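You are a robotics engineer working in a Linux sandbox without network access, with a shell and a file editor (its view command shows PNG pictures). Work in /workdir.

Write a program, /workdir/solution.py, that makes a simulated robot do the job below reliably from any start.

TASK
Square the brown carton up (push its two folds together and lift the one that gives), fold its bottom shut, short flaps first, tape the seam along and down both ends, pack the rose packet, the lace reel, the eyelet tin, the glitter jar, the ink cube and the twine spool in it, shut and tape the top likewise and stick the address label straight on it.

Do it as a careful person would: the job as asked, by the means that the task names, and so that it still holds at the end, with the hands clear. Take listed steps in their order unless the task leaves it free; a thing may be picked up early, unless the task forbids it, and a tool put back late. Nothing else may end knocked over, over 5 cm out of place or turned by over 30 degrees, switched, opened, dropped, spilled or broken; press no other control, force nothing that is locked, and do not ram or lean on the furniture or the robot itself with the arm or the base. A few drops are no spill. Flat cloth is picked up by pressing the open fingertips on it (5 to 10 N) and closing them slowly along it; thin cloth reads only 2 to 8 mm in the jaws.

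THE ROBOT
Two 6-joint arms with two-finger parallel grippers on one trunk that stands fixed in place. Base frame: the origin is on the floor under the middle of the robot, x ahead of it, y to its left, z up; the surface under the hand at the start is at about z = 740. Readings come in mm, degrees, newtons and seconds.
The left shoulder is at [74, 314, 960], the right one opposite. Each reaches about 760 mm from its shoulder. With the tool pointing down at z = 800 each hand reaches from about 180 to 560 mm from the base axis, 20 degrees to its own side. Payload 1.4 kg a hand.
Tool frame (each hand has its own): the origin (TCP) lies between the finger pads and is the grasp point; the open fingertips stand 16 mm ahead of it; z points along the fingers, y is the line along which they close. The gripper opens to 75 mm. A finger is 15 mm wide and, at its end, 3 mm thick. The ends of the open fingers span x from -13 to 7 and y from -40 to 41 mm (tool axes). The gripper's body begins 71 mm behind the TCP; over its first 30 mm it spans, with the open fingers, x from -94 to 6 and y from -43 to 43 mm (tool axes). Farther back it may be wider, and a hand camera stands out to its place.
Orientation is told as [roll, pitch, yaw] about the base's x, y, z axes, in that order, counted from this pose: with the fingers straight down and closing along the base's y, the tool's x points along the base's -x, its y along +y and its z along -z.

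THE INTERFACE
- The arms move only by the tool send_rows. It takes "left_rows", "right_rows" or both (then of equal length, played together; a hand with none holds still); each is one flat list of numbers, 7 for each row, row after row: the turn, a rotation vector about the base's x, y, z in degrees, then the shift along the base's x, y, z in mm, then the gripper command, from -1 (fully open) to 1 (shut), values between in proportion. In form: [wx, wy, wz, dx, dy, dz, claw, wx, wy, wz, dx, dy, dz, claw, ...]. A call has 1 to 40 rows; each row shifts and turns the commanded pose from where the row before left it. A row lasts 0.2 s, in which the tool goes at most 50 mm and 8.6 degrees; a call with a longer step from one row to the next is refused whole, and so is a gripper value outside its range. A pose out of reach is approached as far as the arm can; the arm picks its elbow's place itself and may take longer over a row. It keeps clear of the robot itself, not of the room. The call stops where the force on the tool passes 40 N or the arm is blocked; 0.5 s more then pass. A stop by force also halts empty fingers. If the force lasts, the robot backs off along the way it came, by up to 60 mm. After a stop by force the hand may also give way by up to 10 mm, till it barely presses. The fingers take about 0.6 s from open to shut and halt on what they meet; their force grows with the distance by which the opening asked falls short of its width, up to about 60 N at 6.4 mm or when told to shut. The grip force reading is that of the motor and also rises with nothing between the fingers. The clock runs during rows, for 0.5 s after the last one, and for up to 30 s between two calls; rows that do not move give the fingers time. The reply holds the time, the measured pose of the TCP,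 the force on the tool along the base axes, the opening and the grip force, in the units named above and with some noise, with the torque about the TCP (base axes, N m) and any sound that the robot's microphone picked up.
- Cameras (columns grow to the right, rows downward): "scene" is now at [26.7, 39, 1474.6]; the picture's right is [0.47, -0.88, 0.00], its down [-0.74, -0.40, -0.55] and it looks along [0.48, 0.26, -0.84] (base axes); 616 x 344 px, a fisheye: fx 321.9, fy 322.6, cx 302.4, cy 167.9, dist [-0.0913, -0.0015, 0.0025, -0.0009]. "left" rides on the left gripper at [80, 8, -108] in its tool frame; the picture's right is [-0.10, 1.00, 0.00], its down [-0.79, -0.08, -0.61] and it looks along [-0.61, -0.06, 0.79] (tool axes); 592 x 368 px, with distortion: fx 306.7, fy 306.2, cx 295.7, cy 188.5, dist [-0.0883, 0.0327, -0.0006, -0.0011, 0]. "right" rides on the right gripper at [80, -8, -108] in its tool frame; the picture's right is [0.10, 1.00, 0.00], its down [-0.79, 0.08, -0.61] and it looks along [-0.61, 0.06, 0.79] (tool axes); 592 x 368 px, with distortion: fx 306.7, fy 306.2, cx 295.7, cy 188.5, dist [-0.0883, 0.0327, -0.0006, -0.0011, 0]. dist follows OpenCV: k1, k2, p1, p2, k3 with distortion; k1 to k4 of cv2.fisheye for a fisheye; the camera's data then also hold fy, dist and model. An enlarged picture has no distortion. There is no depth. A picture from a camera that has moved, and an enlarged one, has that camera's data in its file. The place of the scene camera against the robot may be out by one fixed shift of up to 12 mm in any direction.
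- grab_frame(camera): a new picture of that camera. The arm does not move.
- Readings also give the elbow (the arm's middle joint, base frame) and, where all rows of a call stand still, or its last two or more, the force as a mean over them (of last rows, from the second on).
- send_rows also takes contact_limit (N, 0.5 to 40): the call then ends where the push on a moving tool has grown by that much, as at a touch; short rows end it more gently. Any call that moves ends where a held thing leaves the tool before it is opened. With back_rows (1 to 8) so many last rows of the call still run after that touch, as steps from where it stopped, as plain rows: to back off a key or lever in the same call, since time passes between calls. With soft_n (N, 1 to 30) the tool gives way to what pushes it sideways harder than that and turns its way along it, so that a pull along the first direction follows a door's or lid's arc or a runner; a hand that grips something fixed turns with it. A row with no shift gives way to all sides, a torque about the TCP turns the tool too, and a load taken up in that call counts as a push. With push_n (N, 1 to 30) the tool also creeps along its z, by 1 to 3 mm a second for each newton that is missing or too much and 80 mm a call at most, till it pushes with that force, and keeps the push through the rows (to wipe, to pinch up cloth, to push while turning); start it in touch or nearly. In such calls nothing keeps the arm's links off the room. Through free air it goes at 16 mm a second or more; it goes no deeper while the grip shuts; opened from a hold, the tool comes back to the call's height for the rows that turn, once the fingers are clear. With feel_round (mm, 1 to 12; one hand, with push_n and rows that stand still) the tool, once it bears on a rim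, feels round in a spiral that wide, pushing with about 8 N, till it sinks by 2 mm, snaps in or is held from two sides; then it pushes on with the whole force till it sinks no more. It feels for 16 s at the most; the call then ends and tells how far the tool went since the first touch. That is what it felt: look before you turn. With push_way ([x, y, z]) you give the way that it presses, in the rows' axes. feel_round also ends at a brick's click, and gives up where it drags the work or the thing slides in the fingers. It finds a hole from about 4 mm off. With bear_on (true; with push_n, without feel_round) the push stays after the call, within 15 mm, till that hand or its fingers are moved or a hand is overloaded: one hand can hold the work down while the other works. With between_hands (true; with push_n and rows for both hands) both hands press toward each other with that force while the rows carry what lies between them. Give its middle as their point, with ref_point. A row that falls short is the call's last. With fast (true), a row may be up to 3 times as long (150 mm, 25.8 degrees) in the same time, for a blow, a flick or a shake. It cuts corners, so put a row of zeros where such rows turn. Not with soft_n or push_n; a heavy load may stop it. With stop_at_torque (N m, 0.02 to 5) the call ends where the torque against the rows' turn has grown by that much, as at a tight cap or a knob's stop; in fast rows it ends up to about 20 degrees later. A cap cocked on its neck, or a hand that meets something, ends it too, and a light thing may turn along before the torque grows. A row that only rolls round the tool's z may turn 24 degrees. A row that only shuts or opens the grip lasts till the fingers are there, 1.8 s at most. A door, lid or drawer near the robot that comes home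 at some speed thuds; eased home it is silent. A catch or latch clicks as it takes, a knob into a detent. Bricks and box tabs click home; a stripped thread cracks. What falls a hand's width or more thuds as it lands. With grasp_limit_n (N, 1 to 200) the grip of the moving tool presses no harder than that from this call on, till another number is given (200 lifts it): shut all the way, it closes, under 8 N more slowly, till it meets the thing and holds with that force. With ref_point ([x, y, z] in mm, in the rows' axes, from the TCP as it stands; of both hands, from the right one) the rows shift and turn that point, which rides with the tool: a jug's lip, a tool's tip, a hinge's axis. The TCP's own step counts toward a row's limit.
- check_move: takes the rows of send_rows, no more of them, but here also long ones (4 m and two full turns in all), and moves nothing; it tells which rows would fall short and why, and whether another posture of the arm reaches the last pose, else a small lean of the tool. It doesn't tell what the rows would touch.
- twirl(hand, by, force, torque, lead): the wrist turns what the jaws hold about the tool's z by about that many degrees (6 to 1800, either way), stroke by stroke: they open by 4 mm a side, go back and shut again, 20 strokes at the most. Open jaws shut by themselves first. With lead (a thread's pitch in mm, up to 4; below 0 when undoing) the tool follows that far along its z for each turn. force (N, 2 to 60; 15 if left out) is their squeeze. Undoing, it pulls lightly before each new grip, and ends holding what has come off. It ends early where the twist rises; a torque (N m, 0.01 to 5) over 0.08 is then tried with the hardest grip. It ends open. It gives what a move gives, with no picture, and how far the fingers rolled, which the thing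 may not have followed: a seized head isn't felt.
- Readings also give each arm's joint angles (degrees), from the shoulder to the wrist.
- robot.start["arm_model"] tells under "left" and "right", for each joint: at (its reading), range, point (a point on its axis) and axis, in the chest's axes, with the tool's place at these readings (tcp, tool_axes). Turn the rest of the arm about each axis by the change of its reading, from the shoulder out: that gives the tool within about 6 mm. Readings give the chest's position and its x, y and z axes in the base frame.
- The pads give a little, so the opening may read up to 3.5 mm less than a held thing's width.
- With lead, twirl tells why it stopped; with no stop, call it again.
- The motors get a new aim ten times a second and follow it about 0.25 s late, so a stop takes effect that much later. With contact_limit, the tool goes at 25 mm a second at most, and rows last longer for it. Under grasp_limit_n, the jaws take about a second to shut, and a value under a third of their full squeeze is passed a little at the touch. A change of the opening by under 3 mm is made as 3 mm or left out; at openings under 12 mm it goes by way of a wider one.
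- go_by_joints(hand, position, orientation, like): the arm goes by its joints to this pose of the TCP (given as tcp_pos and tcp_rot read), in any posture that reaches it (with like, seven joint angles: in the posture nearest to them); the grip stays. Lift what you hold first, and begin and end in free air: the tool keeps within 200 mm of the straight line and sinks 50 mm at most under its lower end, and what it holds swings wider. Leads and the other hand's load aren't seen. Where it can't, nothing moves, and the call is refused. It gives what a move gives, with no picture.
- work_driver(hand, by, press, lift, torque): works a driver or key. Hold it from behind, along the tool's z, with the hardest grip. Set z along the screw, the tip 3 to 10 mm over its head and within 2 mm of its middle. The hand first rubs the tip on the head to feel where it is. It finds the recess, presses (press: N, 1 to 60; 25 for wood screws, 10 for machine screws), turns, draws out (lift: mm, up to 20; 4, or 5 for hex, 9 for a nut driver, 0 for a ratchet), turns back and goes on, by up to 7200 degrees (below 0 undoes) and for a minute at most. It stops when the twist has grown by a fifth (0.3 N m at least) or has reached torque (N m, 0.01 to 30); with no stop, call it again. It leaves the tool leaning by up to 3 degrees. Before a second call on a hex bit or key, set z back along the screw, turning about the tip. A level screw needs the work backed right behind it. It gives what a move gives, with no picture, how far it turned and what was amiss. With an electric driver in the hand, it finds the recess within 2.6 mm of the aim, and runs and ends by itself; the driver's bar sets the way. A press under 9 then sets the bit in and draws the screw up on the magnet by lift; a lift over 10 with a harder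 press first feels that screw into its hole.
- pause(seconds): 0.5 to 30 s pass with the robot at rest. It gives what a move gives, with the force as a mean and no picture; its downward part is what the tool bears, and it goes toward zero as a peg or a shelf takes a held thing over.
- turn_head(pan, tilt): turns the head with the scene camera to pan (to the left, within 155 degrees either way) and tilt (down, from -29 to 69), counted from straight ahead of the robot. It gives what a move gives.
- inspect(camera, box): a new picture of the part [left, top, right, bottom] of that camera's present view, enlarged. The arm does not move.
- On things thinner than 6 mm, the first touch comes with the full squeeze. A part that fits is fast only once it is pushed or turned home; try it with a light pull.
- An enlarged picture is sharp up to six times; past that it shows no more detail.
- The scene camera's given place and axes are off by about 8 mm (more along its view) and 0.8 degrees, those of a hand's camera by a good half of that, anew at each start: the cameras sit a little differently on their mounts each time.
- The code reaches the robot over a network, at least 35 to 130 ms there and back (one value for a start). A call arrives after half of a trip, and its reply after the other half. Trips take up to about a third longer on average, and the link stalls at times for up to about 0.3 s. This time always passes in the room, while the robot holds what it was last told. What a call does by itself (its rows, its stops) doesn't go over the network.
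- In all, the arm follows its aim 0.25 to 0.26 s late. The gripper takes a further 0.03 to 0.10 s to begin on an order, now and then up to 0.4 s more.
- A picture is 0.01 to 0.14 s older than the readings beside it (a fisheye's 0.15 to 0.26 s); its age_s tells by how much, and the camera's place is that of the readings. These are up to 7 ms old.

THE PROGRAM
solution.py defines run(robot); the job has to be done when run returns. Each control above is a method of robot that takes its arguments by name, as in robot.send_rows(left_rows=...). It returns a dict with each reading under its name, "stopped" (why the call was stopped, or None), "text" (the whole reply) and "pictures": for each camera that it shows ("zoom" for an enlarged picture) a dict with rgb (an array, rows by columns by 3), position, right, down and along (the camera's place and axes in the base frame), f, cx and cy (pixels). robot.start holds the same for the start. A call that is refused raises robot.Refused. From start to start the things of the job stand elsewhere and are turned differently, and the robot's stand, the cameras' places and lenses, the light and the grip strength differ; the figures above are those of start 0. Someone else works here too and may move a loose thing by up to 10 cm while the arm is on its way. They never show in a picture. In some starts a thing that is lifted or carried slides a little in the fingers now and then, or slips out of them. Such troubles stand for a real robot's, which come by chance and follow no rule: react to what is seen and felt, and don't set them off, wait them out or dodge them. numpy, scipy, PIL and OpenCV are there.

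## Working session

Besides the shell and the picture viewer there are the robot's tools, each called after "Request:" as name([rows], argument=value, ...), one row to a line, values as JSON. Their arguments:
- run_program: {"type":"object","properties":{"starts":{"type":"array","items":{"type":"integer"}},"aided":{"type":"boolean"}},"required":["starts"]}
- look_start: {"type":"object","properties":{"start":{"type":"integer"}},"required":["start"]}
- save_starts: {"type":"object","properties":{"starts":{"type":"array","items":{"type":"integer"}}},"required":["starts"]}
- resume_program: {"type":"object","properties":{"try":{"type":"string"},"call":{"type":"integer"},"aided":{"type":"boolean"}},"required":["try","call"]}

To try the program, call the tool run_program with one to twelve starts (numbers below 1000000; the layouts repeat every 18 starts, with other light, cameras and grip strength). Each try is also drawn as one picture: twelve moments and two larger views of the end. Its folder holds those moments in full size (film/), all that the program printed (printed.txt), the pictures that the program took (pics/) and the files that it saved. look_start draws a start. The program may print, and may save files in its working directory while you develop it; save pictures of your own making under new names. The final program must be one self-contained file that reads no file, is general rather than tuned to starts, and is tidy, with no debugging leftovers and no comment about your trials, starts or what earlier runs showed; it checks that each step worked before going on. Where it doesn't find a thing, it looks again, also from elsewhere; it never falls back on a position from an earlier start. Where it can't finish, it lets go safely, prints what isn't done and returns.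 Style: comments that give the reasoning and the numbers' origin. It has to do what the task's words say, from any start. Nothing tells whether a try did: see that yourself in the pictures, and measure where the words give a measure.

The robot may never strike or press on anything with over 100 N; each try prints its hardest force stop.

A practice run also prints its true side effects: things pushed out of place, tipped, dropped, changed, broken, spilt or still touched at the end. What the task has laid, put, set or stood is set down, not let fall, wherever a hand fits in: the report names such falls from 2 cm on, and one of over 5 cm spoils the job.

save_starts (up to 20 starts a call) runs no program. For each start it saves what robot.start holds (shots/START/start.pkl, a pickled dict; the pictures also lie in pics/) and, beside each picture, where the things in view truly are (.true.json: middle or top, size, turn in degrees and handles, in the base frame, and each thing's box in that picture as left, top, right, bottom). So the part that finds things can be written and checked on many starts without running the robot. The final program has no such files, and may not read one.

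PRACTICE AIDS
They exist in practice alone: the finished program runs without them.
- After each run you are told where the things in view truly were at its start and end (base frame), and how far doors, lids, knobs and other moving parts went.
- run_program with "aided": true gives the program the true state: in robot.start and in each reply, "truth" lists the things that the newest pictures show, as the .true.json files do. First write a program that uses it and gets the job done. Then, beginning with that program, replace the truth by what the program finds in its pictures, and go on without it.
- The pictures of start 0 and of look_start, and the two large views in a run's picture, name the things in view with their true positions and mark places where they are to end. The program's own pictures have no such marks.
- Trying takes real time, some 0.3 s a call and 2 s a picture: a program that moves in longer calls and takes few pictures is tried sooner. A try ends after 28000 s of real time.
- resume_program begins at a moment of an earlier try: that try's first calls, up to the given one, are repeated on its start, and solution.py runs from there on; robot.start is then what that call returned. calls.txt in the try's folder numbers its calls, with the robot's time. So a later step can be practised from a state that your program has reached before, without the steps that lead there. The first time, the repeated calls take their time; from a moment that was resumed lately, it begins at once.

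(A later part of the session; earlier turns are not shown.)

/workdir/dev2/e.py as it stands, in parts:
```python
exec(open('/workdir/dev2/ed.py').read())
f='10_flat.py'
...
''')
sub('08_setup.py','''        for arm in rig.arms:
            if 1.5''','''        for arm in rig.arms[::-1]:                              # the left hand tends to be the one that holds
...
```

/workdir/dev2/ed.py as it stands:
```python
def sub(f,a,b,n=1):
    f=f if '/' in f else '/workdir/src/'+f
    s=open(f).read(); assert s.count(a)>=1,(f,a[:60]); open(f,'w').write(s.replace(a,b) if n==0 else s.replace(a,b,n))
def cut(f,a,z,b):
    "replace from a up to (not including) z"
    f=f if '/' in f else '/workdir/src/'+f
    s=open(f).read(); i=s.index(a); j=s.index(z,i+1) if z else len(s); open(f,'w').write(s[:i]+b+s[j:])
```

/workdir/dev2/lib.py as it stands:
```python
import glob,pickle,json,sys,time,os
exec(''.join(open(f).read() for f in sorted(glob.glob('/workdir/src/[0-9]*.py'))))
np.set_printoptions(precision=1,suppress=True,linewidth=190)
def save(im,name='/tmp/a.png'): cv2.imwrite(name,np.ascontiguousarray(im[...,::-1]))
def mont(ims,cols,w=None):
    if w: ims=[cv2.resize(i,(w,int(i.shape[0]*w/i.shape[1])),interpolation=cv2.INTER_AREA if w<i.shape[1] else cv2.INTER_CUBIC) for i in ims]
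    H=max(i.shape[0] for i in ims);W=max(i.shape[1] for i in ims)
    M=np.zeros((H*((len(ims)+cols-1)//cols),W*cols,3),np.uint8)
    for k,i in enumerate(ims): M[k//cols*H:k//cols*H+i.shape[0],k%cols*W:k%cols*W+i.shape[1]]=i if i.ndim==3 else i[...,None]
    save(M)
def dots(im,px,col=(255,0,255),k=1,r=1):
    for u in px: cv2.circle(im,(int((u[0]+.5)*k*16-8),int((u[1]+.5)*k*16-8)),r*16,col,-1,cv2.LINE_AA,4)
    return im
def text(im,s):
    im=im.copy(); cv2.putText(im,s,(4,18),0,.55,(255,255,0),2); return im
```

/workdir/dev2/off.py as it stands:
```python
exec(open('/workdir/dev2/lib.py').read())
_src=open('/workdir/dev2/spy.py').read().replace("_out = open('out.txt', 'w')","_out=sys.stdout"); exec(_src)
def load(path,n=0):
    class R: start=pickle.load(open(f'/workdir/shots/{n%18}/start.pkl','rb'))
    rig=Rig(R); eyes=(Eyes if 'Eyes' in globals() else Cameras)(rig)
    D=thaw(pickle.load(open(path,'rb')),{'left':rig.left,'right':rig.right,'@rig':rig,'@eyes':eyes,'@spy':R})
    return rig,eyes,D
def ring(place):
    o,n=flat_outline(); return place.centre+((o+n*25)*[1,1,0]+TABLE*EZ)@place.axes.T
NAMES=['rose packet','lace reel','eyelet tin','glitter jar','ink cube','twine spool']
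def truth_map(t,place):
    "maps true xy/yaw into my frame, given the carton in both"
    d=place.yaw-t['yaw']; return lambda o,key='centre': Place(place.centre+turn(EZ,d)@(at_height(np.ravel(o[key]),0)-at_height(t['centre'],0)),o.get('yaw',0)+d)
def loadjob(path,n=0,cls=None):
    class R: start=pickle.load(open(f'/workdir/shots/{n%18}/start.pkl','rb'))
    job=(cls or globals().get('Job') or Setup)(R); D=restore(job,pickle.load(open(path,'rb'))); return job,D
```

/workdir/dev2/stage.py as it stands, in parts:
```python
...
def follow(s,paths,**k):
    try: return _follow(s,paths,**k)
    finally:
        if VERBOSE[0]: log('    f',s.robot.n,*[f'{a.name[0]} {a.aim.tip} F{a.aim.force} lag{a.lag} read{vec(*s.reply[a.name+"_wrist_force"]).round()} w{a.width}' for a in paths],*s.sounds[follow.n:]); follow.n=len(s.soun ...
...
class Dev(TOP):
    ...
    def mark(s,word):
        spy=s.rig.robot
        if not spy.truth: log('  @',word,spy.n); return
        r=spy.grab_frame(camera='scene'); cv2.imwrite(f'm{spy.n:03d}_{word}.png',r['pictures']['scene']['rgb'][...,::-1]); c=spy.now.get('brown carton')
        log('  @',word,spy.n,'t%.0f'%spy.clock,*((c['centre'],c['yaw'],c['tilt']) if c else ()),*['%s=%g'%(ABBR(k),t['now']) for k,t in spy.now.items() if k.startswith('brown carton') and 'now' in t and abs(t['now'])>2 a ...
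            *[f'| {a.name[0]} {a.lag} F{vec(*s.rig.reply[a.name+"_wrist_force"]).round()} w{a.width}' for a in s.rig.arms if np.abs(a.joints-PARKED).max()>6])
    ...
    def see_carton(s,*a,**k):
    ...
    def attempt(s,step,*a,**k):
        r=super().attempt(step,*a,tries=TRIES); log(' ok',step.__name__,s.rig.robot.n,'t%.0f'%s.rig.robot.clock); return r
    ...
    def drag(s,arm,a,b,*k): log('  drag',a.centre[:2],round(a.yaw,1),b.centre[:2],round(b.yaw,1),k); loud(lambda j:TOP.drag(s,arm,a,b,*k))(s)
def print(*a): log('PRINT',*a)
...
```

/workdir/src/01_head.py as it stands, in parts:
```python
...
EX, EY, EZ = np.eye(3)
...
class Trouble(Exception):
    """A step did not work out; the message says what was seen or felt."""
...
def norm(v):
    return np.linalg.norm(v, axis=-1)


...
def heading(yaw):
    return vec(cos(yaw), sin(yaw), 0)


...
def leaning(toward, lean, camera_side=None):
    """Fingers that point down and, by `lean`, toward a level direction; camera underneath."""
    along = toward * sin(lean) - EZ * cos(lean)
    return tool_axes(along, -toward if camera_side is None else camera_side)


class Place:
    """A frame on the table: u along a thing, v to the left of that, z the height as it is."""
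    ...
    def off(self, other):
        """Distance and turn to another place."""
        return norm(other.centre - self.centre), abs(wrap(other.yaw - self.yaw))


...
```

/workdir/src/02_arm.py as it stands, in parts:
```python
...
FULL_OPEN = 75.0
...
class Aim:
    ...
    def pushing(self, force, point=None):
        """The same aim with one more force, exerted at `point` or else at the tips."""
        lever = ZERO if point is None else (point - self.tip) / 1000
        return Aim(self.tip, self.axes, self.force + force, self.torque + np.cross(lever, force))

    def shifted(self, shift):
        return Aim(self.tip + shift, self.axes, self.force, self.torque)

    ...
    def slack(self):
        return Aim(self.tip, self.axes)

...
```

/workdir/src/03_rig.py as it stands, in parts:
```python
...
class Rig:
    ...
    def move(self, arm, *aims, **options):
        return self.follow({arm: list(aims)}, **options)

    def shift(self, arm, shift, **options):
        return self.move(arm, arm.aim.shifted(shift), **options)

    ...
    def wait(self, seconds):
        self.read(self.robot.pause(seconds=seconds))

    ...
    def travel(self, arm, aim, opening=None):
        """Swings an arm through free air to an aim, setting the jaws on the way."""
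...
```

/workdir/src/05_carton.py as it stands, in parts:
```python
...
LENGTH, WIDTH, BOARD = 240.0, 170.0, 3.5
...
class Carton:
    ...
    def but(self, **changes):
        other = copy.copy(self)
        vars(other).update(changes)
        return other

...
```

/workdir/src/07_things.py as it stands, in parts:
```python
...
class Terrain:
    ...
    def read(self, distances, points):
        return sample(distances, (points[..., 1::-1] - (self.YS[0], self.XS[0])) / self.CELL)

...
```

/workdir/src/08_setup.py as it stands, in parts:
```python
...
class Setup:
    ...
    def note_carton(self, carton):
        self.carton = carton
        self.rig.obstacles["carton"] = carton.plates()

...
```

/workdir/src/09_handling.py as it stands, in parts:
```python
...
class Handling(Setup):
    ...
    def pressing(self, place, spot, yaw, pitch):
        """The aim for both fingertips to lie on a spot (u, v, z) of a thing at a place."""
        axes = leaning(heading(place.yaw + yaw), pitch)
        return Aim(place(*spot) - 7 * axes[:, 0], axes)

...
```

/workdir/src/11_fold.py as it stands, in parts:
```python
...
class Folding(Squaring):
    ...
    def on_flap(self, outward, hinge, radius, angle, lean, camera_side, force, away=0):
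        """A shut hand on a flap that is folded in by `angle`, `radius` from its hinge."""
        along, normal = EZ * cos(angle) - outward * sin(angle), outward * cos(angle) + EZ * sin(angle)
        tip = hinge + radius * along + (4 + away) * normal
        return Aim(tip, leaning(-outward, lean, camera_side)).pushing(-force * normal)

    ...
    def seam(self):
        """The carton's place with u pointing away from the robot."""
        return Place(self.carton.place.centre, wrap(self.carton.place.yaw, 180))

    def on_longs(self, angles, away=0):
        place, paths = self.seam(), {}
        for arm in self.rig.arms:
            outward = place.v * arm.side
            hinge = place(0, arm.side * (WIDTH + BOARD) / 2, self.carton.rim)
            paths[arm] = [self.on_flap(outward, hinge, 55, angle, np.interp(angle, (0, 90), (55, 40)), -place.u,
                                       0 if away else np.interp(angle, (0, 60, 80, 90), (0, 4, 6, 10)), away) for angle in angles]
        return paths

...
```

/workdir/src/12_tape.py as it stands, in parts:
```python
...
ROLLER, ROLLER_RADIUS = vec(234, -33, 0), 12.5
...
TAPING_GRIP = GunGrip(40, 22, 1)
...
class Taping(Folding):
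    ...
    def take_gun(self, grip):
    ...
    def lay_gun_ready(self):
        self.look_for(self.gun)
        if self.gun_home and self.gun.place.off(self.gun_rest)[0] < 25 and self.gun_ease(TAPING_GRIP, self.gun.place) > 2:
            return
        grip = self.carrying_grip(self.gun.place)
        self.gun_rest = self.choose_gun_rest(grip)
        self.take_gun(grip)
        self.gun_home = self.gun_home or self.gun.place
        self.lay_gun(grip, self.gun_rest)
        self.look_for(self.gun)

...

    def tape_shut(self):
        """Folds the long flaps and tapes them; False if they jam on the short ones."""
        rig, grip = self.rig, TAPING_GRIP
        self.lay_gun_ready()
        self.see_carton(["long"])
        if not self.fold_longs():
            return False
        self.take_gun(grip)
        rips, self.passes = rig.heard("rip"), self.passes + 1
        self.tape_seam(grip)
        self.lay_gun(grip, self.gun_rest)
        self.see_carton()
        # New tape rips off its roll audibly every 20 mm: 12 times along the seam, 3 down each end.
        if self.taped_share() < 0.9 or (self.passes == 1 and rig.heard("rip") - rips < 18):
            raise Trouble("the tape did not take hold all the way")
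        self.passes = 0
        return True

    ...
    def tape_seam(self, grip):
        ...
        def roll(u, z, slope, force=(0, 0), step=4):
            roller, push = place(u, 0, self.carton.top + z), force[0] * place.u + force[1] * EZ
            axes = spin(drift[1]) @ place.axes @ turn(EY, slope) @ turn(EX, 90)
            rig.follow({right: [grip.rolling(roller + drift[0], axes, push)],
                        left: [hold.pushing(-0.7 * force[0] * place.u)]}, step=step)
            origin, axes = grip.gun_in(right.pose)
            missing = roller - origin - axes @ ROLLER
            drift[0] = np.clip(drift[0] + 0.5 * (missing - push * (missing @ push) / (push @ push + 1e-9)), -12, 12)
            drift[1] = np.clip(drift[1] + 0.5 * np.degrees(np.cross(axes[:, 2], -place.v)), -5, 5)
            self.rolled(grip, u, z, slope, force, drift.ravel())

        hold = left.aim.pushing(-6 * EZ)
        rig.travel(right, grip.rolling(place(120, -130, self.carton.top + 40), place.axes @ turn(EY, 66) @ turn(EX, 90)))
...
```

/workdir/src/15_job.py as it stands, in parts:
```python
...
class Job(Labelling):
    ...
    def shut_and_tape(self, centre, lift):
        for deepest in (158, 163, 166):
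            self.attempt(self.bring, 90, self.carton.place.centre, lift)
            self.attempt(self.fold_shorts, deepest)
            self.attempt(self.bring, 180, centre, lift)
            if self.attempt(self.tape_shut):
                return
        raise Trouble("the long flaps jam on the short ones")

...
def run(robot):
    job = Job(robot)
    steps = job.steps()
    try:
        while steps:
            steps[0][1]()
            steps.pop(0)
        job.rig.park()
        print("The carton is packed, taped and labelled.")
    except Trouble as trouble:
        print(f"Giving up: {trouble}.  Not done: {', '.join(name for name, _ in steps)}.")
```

```bash
cd /workdir; dev2/lg 087_start3 260; ls runs/087_start3
```

```text
  see 578 [342.3 -22.8] -91.5 corner 92.3 [-0.9  1.6] [-1.5  1.9]  score 0.99 off 0 0
 ok bring 579 t1129
  see 580 [342.3 -22.8] -91.4 corner 92.3 [-0.9  1.6] [-1.6  1.9]  score 1.00 off 0 0
  @ shorts 586 t1161 [264.0, -32.0, 792.0] 87.0 90 rtf=156.9 ltf=139.1 rw=87.8 lw=87.8 rbf=89.8 lbf=89.8 bbf=90.1 | l [-1.4 -5.1  2.8] F[-1. -3. -0.] w0.0 | r [ 6.8 16.9  5.8] F[0. 6. 5.] w0.0
 ok fold_shorts 588 t1165
  see 591 [342.3 -29.2] -91.7 corner 92.3 [92.  91.9] [-0.3  1.1]  score 1.00 off 6 0
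  see 604 [397.1  22.1] -2.7 corner 91.9 [92.  91.9] [0.1 1.2]  score 0.94 off 12 3
 ok bring 605 t1206
  see 607 [397.1  21.9] -2.7 corner 92.0 [92.  91.8] [0.1 1.1]  score 0.95 off 0 0
  @ longs 612 t1226 [403.0, -36.0, 792.0] 177.0 90 ftf=6 btf=90.4 rtf=95.2 ltf=91.8 bbf=90.1 fbf=90.1 rw=88.6 lbf=89.8 lw=88.6 | l [-2.6  4.2  0.1] F[-2.  5. 11.] w0.0 | r [ -4.6 -15.4  -3.7] F[ -1. -14.  19.] w0.0
  @ astride 617 t1240 [404.0, -30.0, 792.0] 179.0 90 ftf=-11.4 rtf=95.1 rw=88.6 fbf=90 btf=62.5 ltf=87.5 lbf=89.7 lw=88.6 bbf=90 | l [  2.3 -14.9   6.5] F[ 2. -2.  7.] w74.4 | r [ -1.  -12.9 -13.3] F[-1. -0.  1.] w0.0
  look over 621 lag [-1.8 -0.8 -0.7] w 74.7 [350.0, -344.0, 769.0] [[322.0, -435.0, 769.0]] 62.0 0
  still tape gun True score 0.75 off 2 0
  @ half 649 t1294 [379.0, 9.0, 792.0] -151.0 90 rtf=104.1 ftf=-6.8 btf=49 rw=88.6 fbf=90 ltf=86.1 bbf=90 lbf=89.7 | l [-10.7   4.6  -6. ] F[ 2. -1.  4.] w74.7 | r [ -8.7 -10.5 -26.8] F[ 4.  1. -3.] w21.8
  @ near 676 t1339 [339.0, 67.0, 792.0] -172.0 90 ltf=100.7 fbf=90 btf=73.7 lbf=89.7 lw=88.6 rtf=95.1 bbf=90 | l [ -8.7  18.3 -23.9] F[2. 0. 2.] w0.0 | r [ 25.7 -14.    2.9] F[-1. -1. -2.] w21.8
  @ taped 685 t1355 [344.0, 72.0, 793.0] -173.0 90 ltf=86.3 btf=51.5 rtf=95.1 lw=88.6 fbf=89.9 lbf=89.7 | l [-2.5 -4.9  2.8] F[-3. -1. -1.] w0.0 | r [-0.9 -5.2 -8.9] F[-0. -1. -6.] w21.8
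  see 698 [334.  166.5] 9.2 corner 89.1 [90. 90.] [90.  89.6]  score 0.70 off 2 0
  see 699 [334.  166.5] 9.2 corner 89.1 [90. 90.] [90.  89.6]  score 0.70 off 158 12
  tape share 0.00 rips 18
PRINT At 1379 s: the tape did not take hold all the way.
 line 2135, in tape_shut
  @ trouble 702 t1379 [344.0, 72.0, 793.0] -173.0 90 btf=51.5
  see 705 [334.  166.2] 9.2 corner 88.6 [90. 90.] [90.  74.8]  score 0.73 off 0 0
  @ longs 710 t1407 [346.0, 119.0, 793.0] -169.0 90 btf=82 ltf=89.1 rtf=94.9 fbf=89.9 bbf=89.9 lw=88.6 lbf=89.7 | l [-2.2 -0.7 -1.2] F[ 0. -2.  3.] w0.0 | r [  1.9 -14.3 -15. ] F[-2. -2.  0.] w0.0
  @ astride 715 t1421 [347.0, 118.0, 793.0] -168.0 90 ftf=-11.1 rtf=94.9 rw=88.6 fbf=89.9 btf=57.9 ltf=87 rbf=89.7 lbf=89.7 lw=88.6 | l [  1.7 -12.4   7.5] F[ 2. -2.  6.] w74.4 | r [  2.  -14.  -15.1] F[-1. -0. -0.] w0.0
  look over 719 lag [ 0.8 -1.6  0.5] w 75.1 [349.0, -344.0, 769.0] [[321.0, -435.0, 769.0]] 63.0 0
  still tape gun True score 0.75 off 2 0
  @ half 744 t1475 [351.0, 143.0, 802.0] -155.0 92 rtf=99.6 rw=88.7 ftf=-11.7 rbf=89.7 btf=47.3 fbf=90 bbf=90 ltf=86 lbf=89.7 | l [-13.1  -5.8  -1.3] F[-4. -2. 11.] w74.0 | r [41.9 -3.2  3.4] F[15.  6. -1.] w21.8
   ! 747 left hand out of reach, approached as far as the arm can: row 4 (row 4: the arm would meet the robot's body; short by 4.0 mm and 0.0 degrees)
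PRINT At 1480 s: a move was cut short (out of reach).
 line 2130, in tape_shut  line 2190, in tape_seam  line 433, in move  line 2566, in follow  line 429, in follow
  @ trouble 748 t1480 [333.0, 124.0, 792.0] -162.0 90 rtf=95.5 btf=38.1 ftf=7.4 rw=88.7 rbf=89.7 ltf=84.7 bbf=90 fbf=90 lbf=89.7 | l [0. 0. 0.] F[ 1. -2.  1.] w0.0 | r [30.6 -5.4 -4.7] F[10.  2.  0.] w21.8
  File "solution.py", line 2130, in tape_shut
  File "solution.py", line 2190, in tape_seam
  File "solution.py", line 433, in move
  File "solution.py", line 2566, in follow
  File "solution.py", line 429, in follow
<run_path>.Trouble: a move was cut short (out of reach)
  @ fail 759 t1510 [284.0, 131.0, 793.0] 166.0 90 btf=38.3 rtf=95.4 rw=88.7 rbf=89.7 bbf=90
== fail call 759 t1510
real 851
c578.pkl
c578.png
c580.pkl
c580.png
c591.pkl
c591.png
c604.pkl
c604.png
c607.pkl
c607.png
c698.pkl
c698.png
c705.pkl
c705.png
calls.txt
film
film.png
h621.pkl
h621_over.png
h719.pkl
h719_over.png
k_fail.pkl
m579_seen.png
m581_seen.png
m586_shorts.png
m592_seen.png
m605_seen.png
m608_seen.png
m612_longs.png
m617_astride.png
m649_half.png
m676_near.png
m685_taped.png
m699_seen.png
m700_seen.png
m702_trouble.png
m706_seen.png
m710_longs.png
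m715_astride.png
m744_half.png
m748_trouble.png
m759_fail.png
out.txt
pics
printed.txt
solution.py
```

View /workdir/runs/087_start3/film.png

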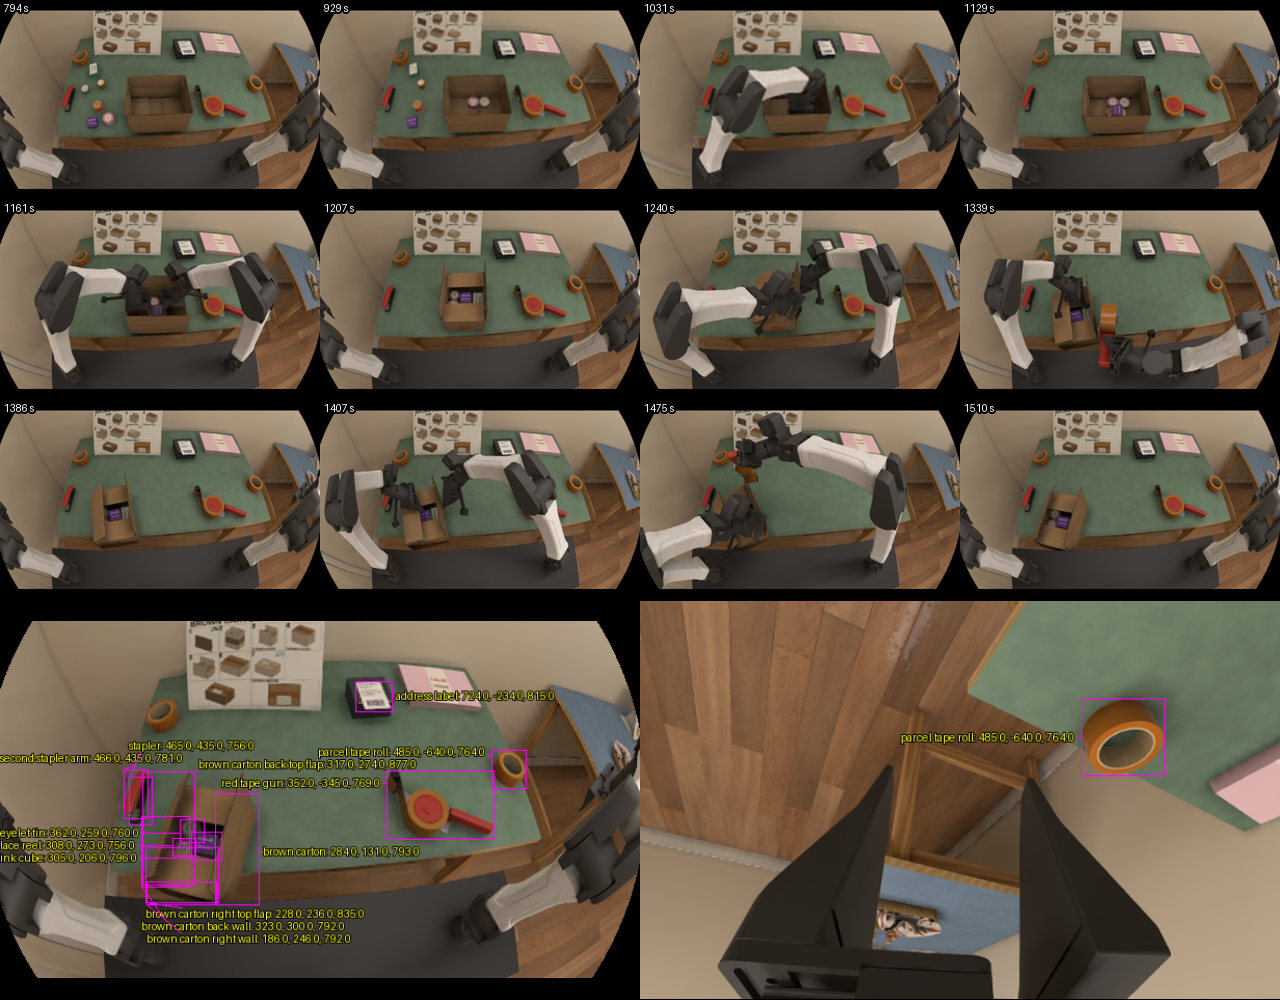

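```bash
cd /workdir/runs; grep -H "@ longs\|@ astride\|@ shorts\|@ half\|@ near" */out.txt | sed 's/out.txt//; s/ t[0-9]* \[[^|]*|/ |/' | cut -c1-170; grep -H "still\|PRINT" */out.txt | cut -c1-150 | tail -30
```

```text
063_start0/:  @ shorts 200 | l [ 1.2 -0.8 -2.4] F[-1. -2.  0.] w0.0 | r [ 1.1 -0.6  1. ] F[-2.  1.  1.] w0.0
063_start0/:  @ longs 221 | l [-1.4  6.  -1.7] F[ 1.  5. 14.] w0.0 | r [-0.6 -6.6 -1. ] F[ 1. -6. 12.] w0.0
063_start0/:  @ astride 226 | l [ 2.8 -4.   1.9] F[-1.  1. 18.] w75.0 | r [-0.2 -3.  -1. ] F[-1. -2. 10.] w0.0
064_start0/:  @ longs 234 | l [-1.4  5.7 -1.8] F[-2.  8. 15.] w0.0 | r [-0.7 -7.1 -0.9] F[-0. -7. 13.] w0.0
064_start0/:  @ astride 239 | l [ 2.9 -3.5  1.9] F[-2.  3. 16.] w75.0 | r [-0.5 -4.  -0.7] F[-2. -1. 10.] w0.0
064_start0/:  @ half 273 t558 lbf=97 lw=87.7 fbf=90.4 bbf=90.4 | l [ 2.9 -4.4  0.7] F[-2. -0. 20.] w75.0 | r [ 3.8 -2.5 -0.8] F[3. 1. 4.] w21.8
065_start0/:  @ half 270 t555 lbf=97 lw=87.7 fbf=90.4 bbf=90.5 | l [ 3.3 -4.6  1. ] F[-3.  1. 19.] w75.0 | r [ 2.9 -4.6 -2.1] F[5. 1. 4.] w21.8
065_start0/:  @ near 297 t602 bbf=90.4 lbf=97 fbf=90.4 lw=87.8 | l [-0.5 -3.  -0. ] F[ 3. -0. 19.] w0.0 | r [-0.5  1.   7.8] F[-6.  0. -2.] w22.0
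069_start0/:  @ shorts 516 | l [-0.3 -2.6 -2.3] F[ 0. -2.  2.] w0.0 | r [ 0.3 -0.3  1.8] F[-1.  2.  2.] w0.0
069_start0/:  @ longs 538 | l [-3.6  8.3 -1.5] F[ 3. 12. 21.] w0.0 | r [-1.7 -6.3 -0.1] F[-4. -7. 13.] w0.0
069_start0/:  @ astride 543 | l [ 0.7 -5.   1.9] F[-2.  7. 21.] w75.0 | r [-1.7 -6.3 -0.1] F[-1. -6. 12.] w0.0
069_start0/:  @ half 572 | l [ 1.1 -3.6  0.5] F[-1.  2. 21.] w74.8 | r [ 0.8 -2.2 -2.3] F[3. 1. 1.] w21.8
069_start0/:  @ near 599 | l [-2.4 -2.1  0.1] F[ 5.  6. 23.] w0.0 | r [-4.4  3.8  6.3] F[-10.  -1.   1.] w21.8
080_start1/:  @ shorts 207 | l [ 0.6 -1.1 -0.5] F[-0. -1. -0.] w0.0 | r [2.1 0.4 0.6] F[-1.  2.  2.] w0.0
080_start1/:  @ longs 249 | l [-2.1  6.7 -2.1] F[-2.  6. 13.] w0.0 | r [ 2.2 -5.8 -0.1] F[ 2. -6. 13.] w0.0
080_start1/:  @ astride 254 | l [ 3.6 -2.2  2.4] F[-2.  2. 15.] w75.1 | r [ 2.4 -3.4 -0.1] F[ 1. -3. 10.] w0.0
080_start2/:  @ shorts 252 | l [ 0.9 -0.  -0.1] F[-0. -2.  1.] w0.0 | r [ 1.6  1.6 -1.1] F[-2.  2.  2.] w0.0
080_start2/:  @ longs 292 | l [-0.3  7.2 -0.3] F[-2.  5. 11.] w0.0 | r [-1.6 -6.  -1.9] F[-3. -7. 14.] w0.0
080_start2/:  @ astride 297 | l [ 3.2 -2.3  4.2] F[-2.  2. 13.] w74.6 | r [-1.2 -3.  -1.5] F[-1. -3. 11.] w0.0
081_start3/:  @ shorts 208 | l [ 0.9 -0.1  1.7] F[-2. -2.  1.] w0.0 | r [-0.8 -1.6  0.8] F[-1.  1.  1.] w0.0
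081_start3/:  @ longs 247 | l [-0.4  5.   0.3] F[ 3.  2. 10.] w0.0 | r [-1.5 -4.7 -1. ] F[ 1. -1. 11.] w0.0
081_start3/:  @ astride 252 | l [ 3.1 -4.   4. ] F[-2.  2. 13.] w74.7 | r [-1.6 -3.8 -1.1] F[-1. -1.  9.] w0.0
081_start3/:  @ half 281 | l [ 1.9 -5.5  4.4] F[-1.  0. 17.] w74.7 | r [ 2.2 -2.8 -3.6] F[3. 1. 4.] w21.8
081_start3/:  @ near 308 | l [0.9 0.  0.9] F[ 2. -0. 15.] w0.0 | r [-0.7  0.9  7.4] F[-10.   2.  -0.] w21.8
087_start3/:  @ shorts 586 | l [-1.4 -5.1  2.8] F[-1. -3. -0.] w0.0 | r [ 6.8 16.9  5.8] F[0. 6. 5.] w0.0
087_start3/:  @ longs 612 | l [-2.6  4.2  0.1] F[-2.  5. 11.] w0.0 | r [ -4.6 -15.4  -3.7] F[ -1. -14.  19.] w0.0
087_start3/:  @ astride 617 | l [  2.3 -14.9   6.5] F[ 2. -2.  7.] w74.4 | r [ -1.  -12.9 -13.3] F[-1. -0.  1.] w0.0
087_start3/:  @ half 649 | l [-10.7   4.6  -6. ] F[ 2. -1.  4.] w74.7 | r [ -8.7 -10.5 -26.8] F[ 4.  1. -3.] w21.8
087_start3/:  @ near 676 | l [ -8.7  18.3 -23.9] F[2. 0. 2.] w0.0 | r [ 25.7 -14.    2.9] F[-1. -1. -2.] w21.8
087_start3/:  @ longs 710 | l [-2.2 -0.7 -1.2] F[ 0. -2.  3.] w0.0 | r [  1.9 -14.3 -15. ] F[-2. -2.  0.] w0.0
087_start3/:  @ astride 715 | l [  1.7 -12.4   7.5] F[ 2. -2.  6.] w74.4 | r [  2.  -14.  -15.1] F[-1. -0. -0.] w0.0
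087_start3/:  @ half 744 | l [-13.1  -5.8  -1.3] F[-4. -2. 11.] w74.0 | r [41.9 -3.2  3.4] F[15.  6. -1.] w21.8
075_start1/out.txt:PRINT At 342 s: the carton does not look as it should.
075_start1/out.txt:PRINT At 508 s: the carton does not look as it should.
075_start7/out.txt:PRINT At 390 s: the carton does not look as it should.
075_start7/out.txt:PRINT At 554 s: the carton does not look as it should.
076_start7/out.txt:PRINT At 339 s: a move was cut short (stopped in row 2 (right hand): the force on the tool passed its limit at 46 N (the readings a
077_start7/out.txt:PRINT At 362 s: a move was cut short (stopped in row 7 (right hand): the arm was blocked (hand on something outside); the commanded
078_start7/out.txt:PRINT At 373 s: a move was cut short (stopped in row 5 (left hand): the force on the tool passed its limit at 40 N (the readings ar
080_start1/out.txt:  still tape gun True score 0.55 off 2 1
080_start1/out.txt:  still tape gun False score 0.64 off 0 0
080_start1/out.txt:PRINT At 544 s: the tape gun has been moved.
080_start1/out.txt:PRINT At 544 s: the carton does not look as it should.
080_start2/out.txt:  still tape gun True score 0.50 off 3 1
080_start2/out.txt:  still tape gun False score 0.67 off 0 0
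080_start2/out.txt:PRINT At 640 s: the tape gun has been moved.
080_start2/out.txt:PRINT At 640 s: the carton does not look as it should.
081_start3/out.txt:  still tape gun True score 0.67 off 3 0
081_start3/out.txt:  still tape gun True score 0.75 off 2 0
081_start3/out.txt:PRINT At 709 s: a move was cut short (stopped in row 5 (left hand): the arm was blocked (hand on something outside); the commanded 
081_start3/out.txt:PRINT At 727 s: the carton does not look as it should.
081_start4/out.txt:PRINT At 568 s: the rose packet cannot be got out of the way.
081_start4/out.txt:PRINT At 924 s: the rose packet cannot be got out of the way.
085_start3/out.txt:PRINT At 839 s: the left hand cannot reach [347.  36. 975.].
085_start3/out.txt:PRINT At 856 s: the lace reel is not to be seen.
085_start3/out.txt: line 2319, in pack  line 2309, in take_for_packing  line 2564, in pick  line 1418, in pick  line 2570, in still_there  line 1408, 
085_start3/out.txt:  File "solution.py", line 2570, in still_there
085_start3/out.txt:  File "solution.py", line 1408, in still_there
087_start3/out.txt:  still tape gun True score 0.75 off 2 0
087_start3/out.txt:PRINT At 1379 s: the tape did not take hold all the way.
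087_start3/out.txt:  still tape gun True score 0.75 off 2 0
087_start3/out.txt:PRINT At 1480 s: a move was cut short (out of reach).
```

```bash
cd /workdir/runs; grep "^   [ 0-9][0-9][0-9] " 081_start3/out.txt | cut -c1-170; echo; grep "^   [ 0-9][0-9][0-9] " 087_start3/out.txt | head -14 | cut -c1-170
```

```text
   264  135.0  36.0 70 (0, 0)  -> u  127.9 v -4.8 z  33.9 e 70.8 [ 3.6  2.4  1.1  0.3 -0.  -0. ] L [ 2. -5.  4.]
   265  160.0  10.0 73 (0, 0)  -> u  157.6 v -3.0 z   9.7 e 73.9 [ 4.8  3.9  1.2  0.4 -0.  -0. ] L [ 2. -5.  4.]
   266  152.0 -54.0 75 (0, 0)  -> u  148.9 v -1.5 z -55.9 e 76.2 [ 6.4  4.7  2.1  0.7 -0.  -0. ] L [ 2. -5.  4.]
   267  136.0 -54.0 75 (-3, 0) -> u  135.2 v  1.4 z -54.8 e 76.4 [ 6.4  4.   2.6  0.6 -0.   0.1] L [ 2. -4.  4.]
   268  136.0 -54.0 75 (-9, 0) -> u  138.7 v  1.2 z -52.6 e 76.1 [ 6.4  3.4  1.9  0.4 -0.   0.5] L [ 2. -5.  5.] : rip
   269  136.0 -46.0 75 (-9, 0) -> u  138.3 v -0.3 z -45.2 e 76.3 [ 6.4  3.5  1.4  0.3 -0.   0.7] L [ 2. -5.  5.]
   270  136.0 -36.0 75 (-9, 0) -> u  138.4 v -0.6 z -36.6 e 76.4 [ 6.4  3.8  1.7  0.2 -0.   1. ] L [ 2. -5.  5.] : rip
   271  136.0 -26.0 75 (-9, 0) -> u  138.5 v -0.5 z -26.0 e 76.1 [ 6.4  4.1  1.7  0.2 -0.   0.9] L [ 2. -5.  5.]
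   272  136.0 -14.0 75 (-9, 0) -> u  138.4 v  0.3 z -13.7 e 76.2 [ 6.4  3.9  1.6  0.2 -0.   0.9] L [ 2. -5.  5.] : rip
   273  136.0 -12.0 75 (-1, 0) -> u  133.7 v  1.0 z -11.6 e 76.6 [ 6.4  3.4  1.4  0.2 -0.   0.4] L [ 2. -5.  4.]
   274  139.0  18.0 73 (0, 0)  -> u  138.6 v  0.0 z  17.6 e 74.0 [ 6.5  3.4  1.6  0.2 -0.   0.2] L [ 1. -6.  4.]
   275  106.0  20.0 72 (0, 0)  -> u  104.0 v -0.4 z  18.8 e 73.4 [ 7.6  3.6  2.2  0.3 -0.   0.1] L [ 2. -6.  4.]
   276  106.0  12.5 72 (0, -4) -> u  102.7 v -3.3 z  10.1 e 73.9 [ 9.2  5.2  2.2  0.7 -0.   0.1] L [ 2. -6.  4.] : rip
   277  104.0  12.5 72 (0, -9) -> u  103.8 v  0.3 z  11.2 e 73.7 [ 9.3  5.1  2.2  0.7 -0.   0.3] L [ 2. -6.  4.]
   278   90.0  12.5 72 (0, -9) -> u   98.5 v -0.4 z  11.9 e 72.4 [ 5.   5.3  2.2  0.7 -0.   0.5] L [ 2. -6.  4.]
   279   76.0  12.5 72 (0, -9) -> u   84.7 v -0.7 z  11.8 e 71.7 [ 0.7  5.7  2.2  0.7 -0.   0.7] L [ 2. -6.  4.] : rip
   280   62.0  12.5 72 (0, -9) -> u   64.8 v -0.4 z  11.4 e 72.0 [-0.7  5.9  2.2  0.8 -0.   0.6] L [ 2. -6.  4.] : rip
   287   48.0  12.5 69 (0, -9) -> u   47.7 v -0.5 z  11.0 e 70.0 [-0.6  6.1  2.2  0.8 -0.   0.6] L [1. 0. 1.] : rip
   288   33.8  12.5 67 (0, -9) -> u   32.4 v -0.1 z  10.9 e 67.5 [ 0.1  6.2  2.2  0.9 -0.   0.6] L [1. 0. 1.] : rip
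   289   19.6  12.5 64 (0, -9) -> u   17.7 v  1.4 z  11.1 e 65.0 [ 1.1  5.5  2.2  0.7 -0.   0.6] L [1. 1. 1.]
   290    5.5  12.5 61 (0, -9) -> u    4.5 v  0.7 z  11.1 e 62.3 [ 1.6  5.1  2.2  0.6 -0.   0.6] L [1. 1. 1.] : rip
   291   -8.7  12.5 58 (0, -9) -> u   -8.8 v  1.4 z  10.6 e 59.6 [ 1.6  4.4  2.2  0.5 -0.   0.5] L [1. 1. 1.] : rip
   292  -22.9  12.5 56 (0, -9) -> u  -23.2 v  0.4 z  10.7 e 56.9 [ 1.8  4.2  2.2  0.4 -0.   0.6] L [1. 1. 1.]
   293  -37.1  12.5 53 (0, -9) -> u  -36.4 v  0.5 z  10.4 e 54.1 [ 1.4  4.   2.2  0.4 -0.   0.4] L [1. 1. 1.] : rip
   294  -51.3  12.5 50 (0, -9) -> u  -53.0 v  0.5 z  10.8 e 51.7 [ 2.3  3.7  2.2  0.4 -0.   0.4] L [1. 1. 1.] : rip
   295  -65.5  12.5 48 (0, -9) -> u  -65.3 v  0.7 z  10.6 e 48.9 [ 2.2  3.3  2.2  0.4 -0.   0.4] L [1. 1. 1.] : rip
   296  -79.6  12.5 45 (0, -9) -> u  -80.3 v  0.7 z  10.3 e 46.3 [ 2.6  3.   2.2  0.3 -0.   0.4] L [1. 1. 1.]
   297  -93.8  12.5 42 (0, -9) -> u  -94.5 v -0.2 z  10.4 e 43.6 [ 2.9  3.1  2.2  0.3 -0.   0.3] L [1. 1. 1.] : rip
   298 -108.0  12.5 40 (0, -9) -> u -107.6 v  0.5 z  10.1 e 40.8 [ 2.7  2.9  2.2  0.2 -0.   0.3] L [1. 1. 1.] : rip
   299 -112.0  12.5 40 (0, -1) -> u -113.1 v -3.2 z   7.5 e 40.7 [ 3.3  4.5  2.2  0.8 -0.   0.1] L [1. 1. 1.]
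   300 -140.0  14.0 40 (0, 0)  -> u -138.3 v -1.5 z  13.0 e 39.7 [ 2.4  5.2  2.7  1.2 -0.  -0.1] L [1. 1. 1.]
   301 -146.0 -18.0 40 (0, 0)  -> u -144.0 v -1.0 z -18.3 e 39.8 [ 1.4  5.7  2.8  1.2 -0.  -0.2] L [1. 1. 1.]
   302 -136.0 -17.0 40 (3, 0)  -> u -137.0 v -0.8 z -17.5 e 40.2 [ 1.4  6.1  3.1  1.3 -0.  -0.1] L [0. 1. 1.] : rip
   303 -136.0 -14.0 42 (9, 0)  -> u -134.3 v -0.9 z -14.4 e 41.8 [ 1.4  6.5  3.2  1.3 -0.  -0. ] L [1. 0. 1.]
   304 -136.0 -22.0 42 (9, 0)  -> u -134.4 v  2.1 z -19.6 e 41.8 [ 1.4  5.5  2.   0.9 -0.   0. ] L [1. 0. 1.]
   305 -136.0 -32.0 42 (9, 0)  -> u -133.8 v  5.5 z -27.0 e 41.5 [ 1.4  2.7 -0.4  0.3 -0.   0.1] L [1. 0. 1.] : rip
   306 -136.0 -42.0 42 (9, 0)  -> u -133.8 v  4.7 z -34.8 e 41.5 [ 1.4  0.4 -4.1 -0.3  0.   0.1] L [1. 0. 1.]
   307 -136.0 -52.0 42 (9, 0)  -> u -133.6 v  4.2 z -47.6 e 41.4 [ 1.4 -1.7 -6.2 -0.7  0.   0.1] L [1. 0. 1.] : rip
   309 -136.0 -52.0 48 (5, 0)  -> u -133.0 v -1.2 z -53.3 e 47.1 [ 1.4 -1.1 -5.6 -0.4  0.  -0. ] L [ 0. -0.  1.]
   310 -136.0 -52.0 54 (5, 0)  -> u -135.5 v -1.4 z -55.3 e 53.7 [ 1.4 -0.4 -3.9 -0.3  0.  -0.1] L [ 0. -0.  1.] : snap
   311 -136.0 -52.0 60 (5, 0)  -> u -138.7 v -1.9 z -56.6 e 59.9 [ 1.4  0.5 -1.7  0.1 -0.  -0.4] L [ 0. -0.  1.]
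   312 -150.0 -50.0 62 (0, 0)  -> u -154.5 v -6.2 z -57.9 e 62.6 [ 3.6  3.6  2.3  0.7 -0.  -0.4] L [1. 0. 1.]
   313 -165.0 -20.0 62 (0, 0)  -> u -164.4 v -3.7 z -22.0 e 62.4 [ 3.4  5.5  3.3  1.  -0.  -0.4] L [1. 0. 1.]
   314 -165.0  40.0 62 (0, 0)  -> u -163.7 v -0.2 z  38.3 e 62.5 [ 2.7  5.6  4.2  1.  -0.  -0.3] L [1. 0. 1.]

   632  135.0  36.0 70 (0, 0)  -> u  129.0 v -7.1 z  33.3 e 70.8 [ 3.2  3.4  1.4  0.5 -0.  -0. ] L [-8. -5. -1.] : rip : rip : rip : rip : rip : rip : rip : rip : rip : r
   633  160.0  10.0 73 (0, 0)  -> u  157.0 v -2.6 z   8.4 e 73.7 [ 4.7  4.6  2.2  0.8 -0.   0.2] L [-8. -5. -1.]
   634  152.0 -54.0 75 (0, 0)  -> u  149.7 v -0.7 z -53.8 e 76.3 [ 5.9  4.9  2.   0.8 -0.   0.1] L [-8. -5. -1.]
   635  136.0 -54.0 75 (-3, 0) -> u  126.8 v  1.1 z -58.3 e 78.0 [ 5.8  4.4  4.2  0.6 -0.   0.1] L [-9. -5. -2.]
   636  136.0 -54.0 75 (-9, 0) -> u   74.7 v  3.4 z -59.4 e 87.1 [ 5.8  2.7  6.9  0.3 -0.  -0. ] L [-8.  2. -4.]
   637  136.0 -46.0 75 (-9, 0) -> u   54.6 v -2.9 z -53.0 e 89.4 [ 5.8  4.1 10.4  0.4 -0.  -0.4] L [-7.  3. -4.]
   638  136.0 -36.0 75 (-9, 0) -> u   53.3 v -1.2 z -39.5 e 89.1 [ 5.9  4.7 12.   0.5 -0.  -0.5] L [-7.  3. -4.]
   639  136.0 -26.0 75 (-9, 0) -> u   51.4 v -0.6 z -26.6 e 88.9 [ 5.9  5.1 12.   0.6 -0.  -0.6] L [-7.  4. -4.]
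   640  136.0 -14.0 75 (-9, 0) -> u   51.4 v  0.3 z -13.0 e 88.8 [ 5.9  4.9 11.5  0.6 -0.  -0.8] L [-7.  4. -4.]
   641  136.0 -12.0 75 (-1, 0) -> u  123.5 v  0.5 z  -6.5 e 78.2 [ 5.9  4.7  8.8  0.6 -0.  -0.4] L [-9.  5. -6.]
   642  139.0  18.0 73 (0, 0)  -> u  138.1 v -0.2 z  22.4 e 74.2 [ 6.3  4.7  6.5  0.7 -0.  -0.2] L [-10.   4.  -6.]
   643  106.0  20.0 72 (0, 0)  -> u  105.2 v -0.2 z  21.4 e 73.1 [ 6.7  4.8  5.9  0.8 -0.  -0.2] L [-10.   4.  -6.]
   644  106.0  12.5 72 (0, -4) -> u   94.1 v -9.3 z   4.6 e 75.5 [12.   9.2  5.9  1.4 -0.1  0.3] L [-11.   4.  -6.]
   645  104.0  12.5 72 (0, -9) -> u   84.7 v -13.3 z  -6.3 e 78.0 [12.  12.   5.9  2.6 -0.1  1. ] L [-11.   5.  -6.]
```

```bash
cd /workdir/dev2; python3 - <<'E'
exec(open('/workdir/dev2/ed.py').read())
cut('11_fold.py','    def on_longs(self',None,'''    def on_longs(self, arms, angles, away=0):
        place, paths = self.seam(), {}
        for arm in arms:
            outward = place.v * arm.side
            hinge = place(0, arm.side * (WIDTH + BOARD) / 2, self.carton.rim)
            paths[arm] = [self.on_flap(outward, hinge, 55, angle, np.interp(angle, (0, 90), (55, 40)), -place.u,
                                       0 if away else np.interp(angle, (0, 60, 80, 90), (0, 4, 6, 10)), away) for angle in angles]
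        return paths

    def fold_longs(self, *arms, start=0):
        """Takes the long flaps on these hands' sides down, and keeps them down."""
        for arm, (aim,) in self.on_longs(arms, [start], 40).items():
            self.rig.travel(arm, aim, 0)
        self.rig.follow(self.on_longs(arms, [angle for angle in (0, 15, 30, 45, 60, 70, 80, 90) if angle >= start]), step=6, rest=2)
        self.mark("longs")

    def see_longs(self):
        """How far the long flap on each hand's side is folded: not yet, sprung back, or taped."""
        carton = self.carton.but(place=self.seam())
        pairs = [*itertools.product((0, 52), repeat=2), (90, 90)]
        return dict(zip((self.right, self.left), self.see_carton(["long"], [carton.but(long=pair) for pair in pairs]).long))

    def crease_longs(self):
        """Folds both long flaps and lets them spring back, for only a look tells whether they went
        down: one that jams on a short flap just pushes the carton aside."""
        self.fold_longs(*self.rig.arms)
        self.rig.wait(3)
        self.rig.follow(self.on_longs(self.rig.arms, [75, 60, 45]))
        self.rig.follow(self.on_longs(self.rig.arms, [40], 35))

    def astride(self, across, above, force=0):
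        """The left hand with one open finger on each long flap, near the robot's end of the seam."""
        return self.pressing(self.seam(), (-75, across, self.carton.top + 3 + above), -35, 35).pushing(-force * EZ)

    def hold_shut(self, folded):
        """Ends with the left hand holding both long flaps down.  The one that is folded farther goes
        first; it keeps the short flaps out of the other's way."""
        rig, left, right = self.rig, self.left, self.right
        for arm in sorted(rig.arms, key=lambda arm: -folded[arm]) if folded[right] < 30 else [right, left][:1 + (folded[left] < 30)]:
            self.fold_longs(arm, start=45 * (folded[arm] > 30))
        if norm(left.aim.force) > 2:
            rig.move(left, *self.on_longs([left], [75, 60])[left], *self.on_longs([left], [50], 35)[left], step=10)
        rig.travel(left, self.astride(8, 80), FULL_OPEN)
        rig.move(left, self.astride(8, 35), self.astride(0, 1), self.astride(0, 0, 14), step=5, rest=1)
        self.mark("astride")
        if norm(left.lag) > 11:                                 # 4 to 7 mm on shut flaps
            raise Trouble("the long flaps do not go down")
        self.note_carton(self.carton.but(long=(90, 90)))
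        rig.move(right, right.aim.slack().shifted(25 * EZ - 10 * self.seam().v), step=6)
        rig.shift(right, 40 * EZ - 120 * self.seam().v, step=25)

    def slide_to(self, centre):
        """Puts the carton lengthwise again once its long flaps are folded and offer no hold."""
        place, goal = self.seam(), Place(centre, 0)
        distance, twist = place.off(goal)
        if distance > 25 or twist > 9:
            hold = (0, 0, self.carton.top + 3), -35, 35
            self.rig.travel(self.left, self.pressing(place, *hold).shifted(85 * EZ), FULL_OPEN)
            self.drag(self.left, place, goal, hold, 12)
            self.note_carton(self.carton.but(place=goal))
            self.see_longs()
''')
cut('12_tape.py','    def tape_shut(self):','        self.take_gun(grip)\n        rips','''    def tape_shut(self, centre):
        """Folds the long flaps and tapes them; False if both jam on the short ones."""
        rig, grip = self.rig, TAPING_GRIP
        self.lay_gun_ready()
        folded = self.see_longs()
        if max(folded.values()) < 30:
            self.crease_longs()
            folded = self.see_longs()
        if max(folded.values()) < 30:
            return False
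        if min(folded.values()) > 30:
            self.slide_to(centre)
        self.hold_shut(folded)
''')
sub('12_tape.py','''            missing = roller - origin - axes @ ROLLER
''','''            missing = roller - origin - axes @ ROLLER
            if right.width < 15:
                raise Trouble("the tape gun slipped out of the fingers")
            if norm(missing) > 25:                              # it keeps within 10 mm
                raise Trouble("the tape gun's roller does not find the carton where it should be")
''')
sub('15_job.py','self.attempt(self.tape_shut)','self.attempt(self.tape_shut, centre)')
E
python3 - <<'E'
exec(open('/workdir/dev2/off.py').read())
print(leaning(heading(-35),35)[:,0]*10)
E
```

```text
[-6.7  4.7 -5.7]
```

```bash
cd /workdir/dev2; python3 - <<'E'
exec(open('/workdir/dev2/ed.py').read())
cut('11_fold.py','        for arm in sorted(rig.arms, key=lambda arm: -folded','        rig.move(left, self.astride(8, 35)','''        for arm in sorted(rig.arms, key=lambda arm: -folded[arm]):
            self.fold_longs(arm, start=45 if folded[arm] > 30 else 0)
        rig.move(left, *self.on_longs([left], [75, 60])[left], *self.on_longs([left], [50], 35)[left], step=10)
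        left.jaws = FULL_OPEN
        rig.move(left, self.astride(8, 80), step=20)
''')
sub('11_fold.py','''        return self.pressing(self.seam(), (-75, across, self.carton.top + 3 + above), -35, 35).pushing(-force * EZ)''',
'''        return self.pressing(self.seam(), (-77, across + 5, self.carton.top - 2 + above), -35, 35).pushing(-force * EZ)''')
sub('11_fold.py','hold = (0, 0, self.carton.top + 3), -35, 35','hold = (0, 5, self.carton.top), -35, 35')
sub('08_setup.py','except Trouble as trouble:\n                print','except (Trouble, self.rig.robot.Refused) as trouble:\n                print')
sub('15_job.py','except Trouble as trouble:','except (Trouble, robot.Refused) as trouble:')
E
python3 p1.py 14
```

```text
14 [462. -30.] -45.0 ube:r40 ool:l0 DRAGl48(155,3) DRAGl20(143,14) DRAGl20(36,1) DRAGl20(36,1) DRAGl20(36,1) eel:l0 DRAGl20(36,1) DRAGl20(36,1) DRAGl20(36,1) DRAGl20(36,1) DRAGl20(36,1) the rose packet cannot be got out of the carton's way 6s ket[0] eel[0] tin[35] ube[0] jar[0] ool[0]
```

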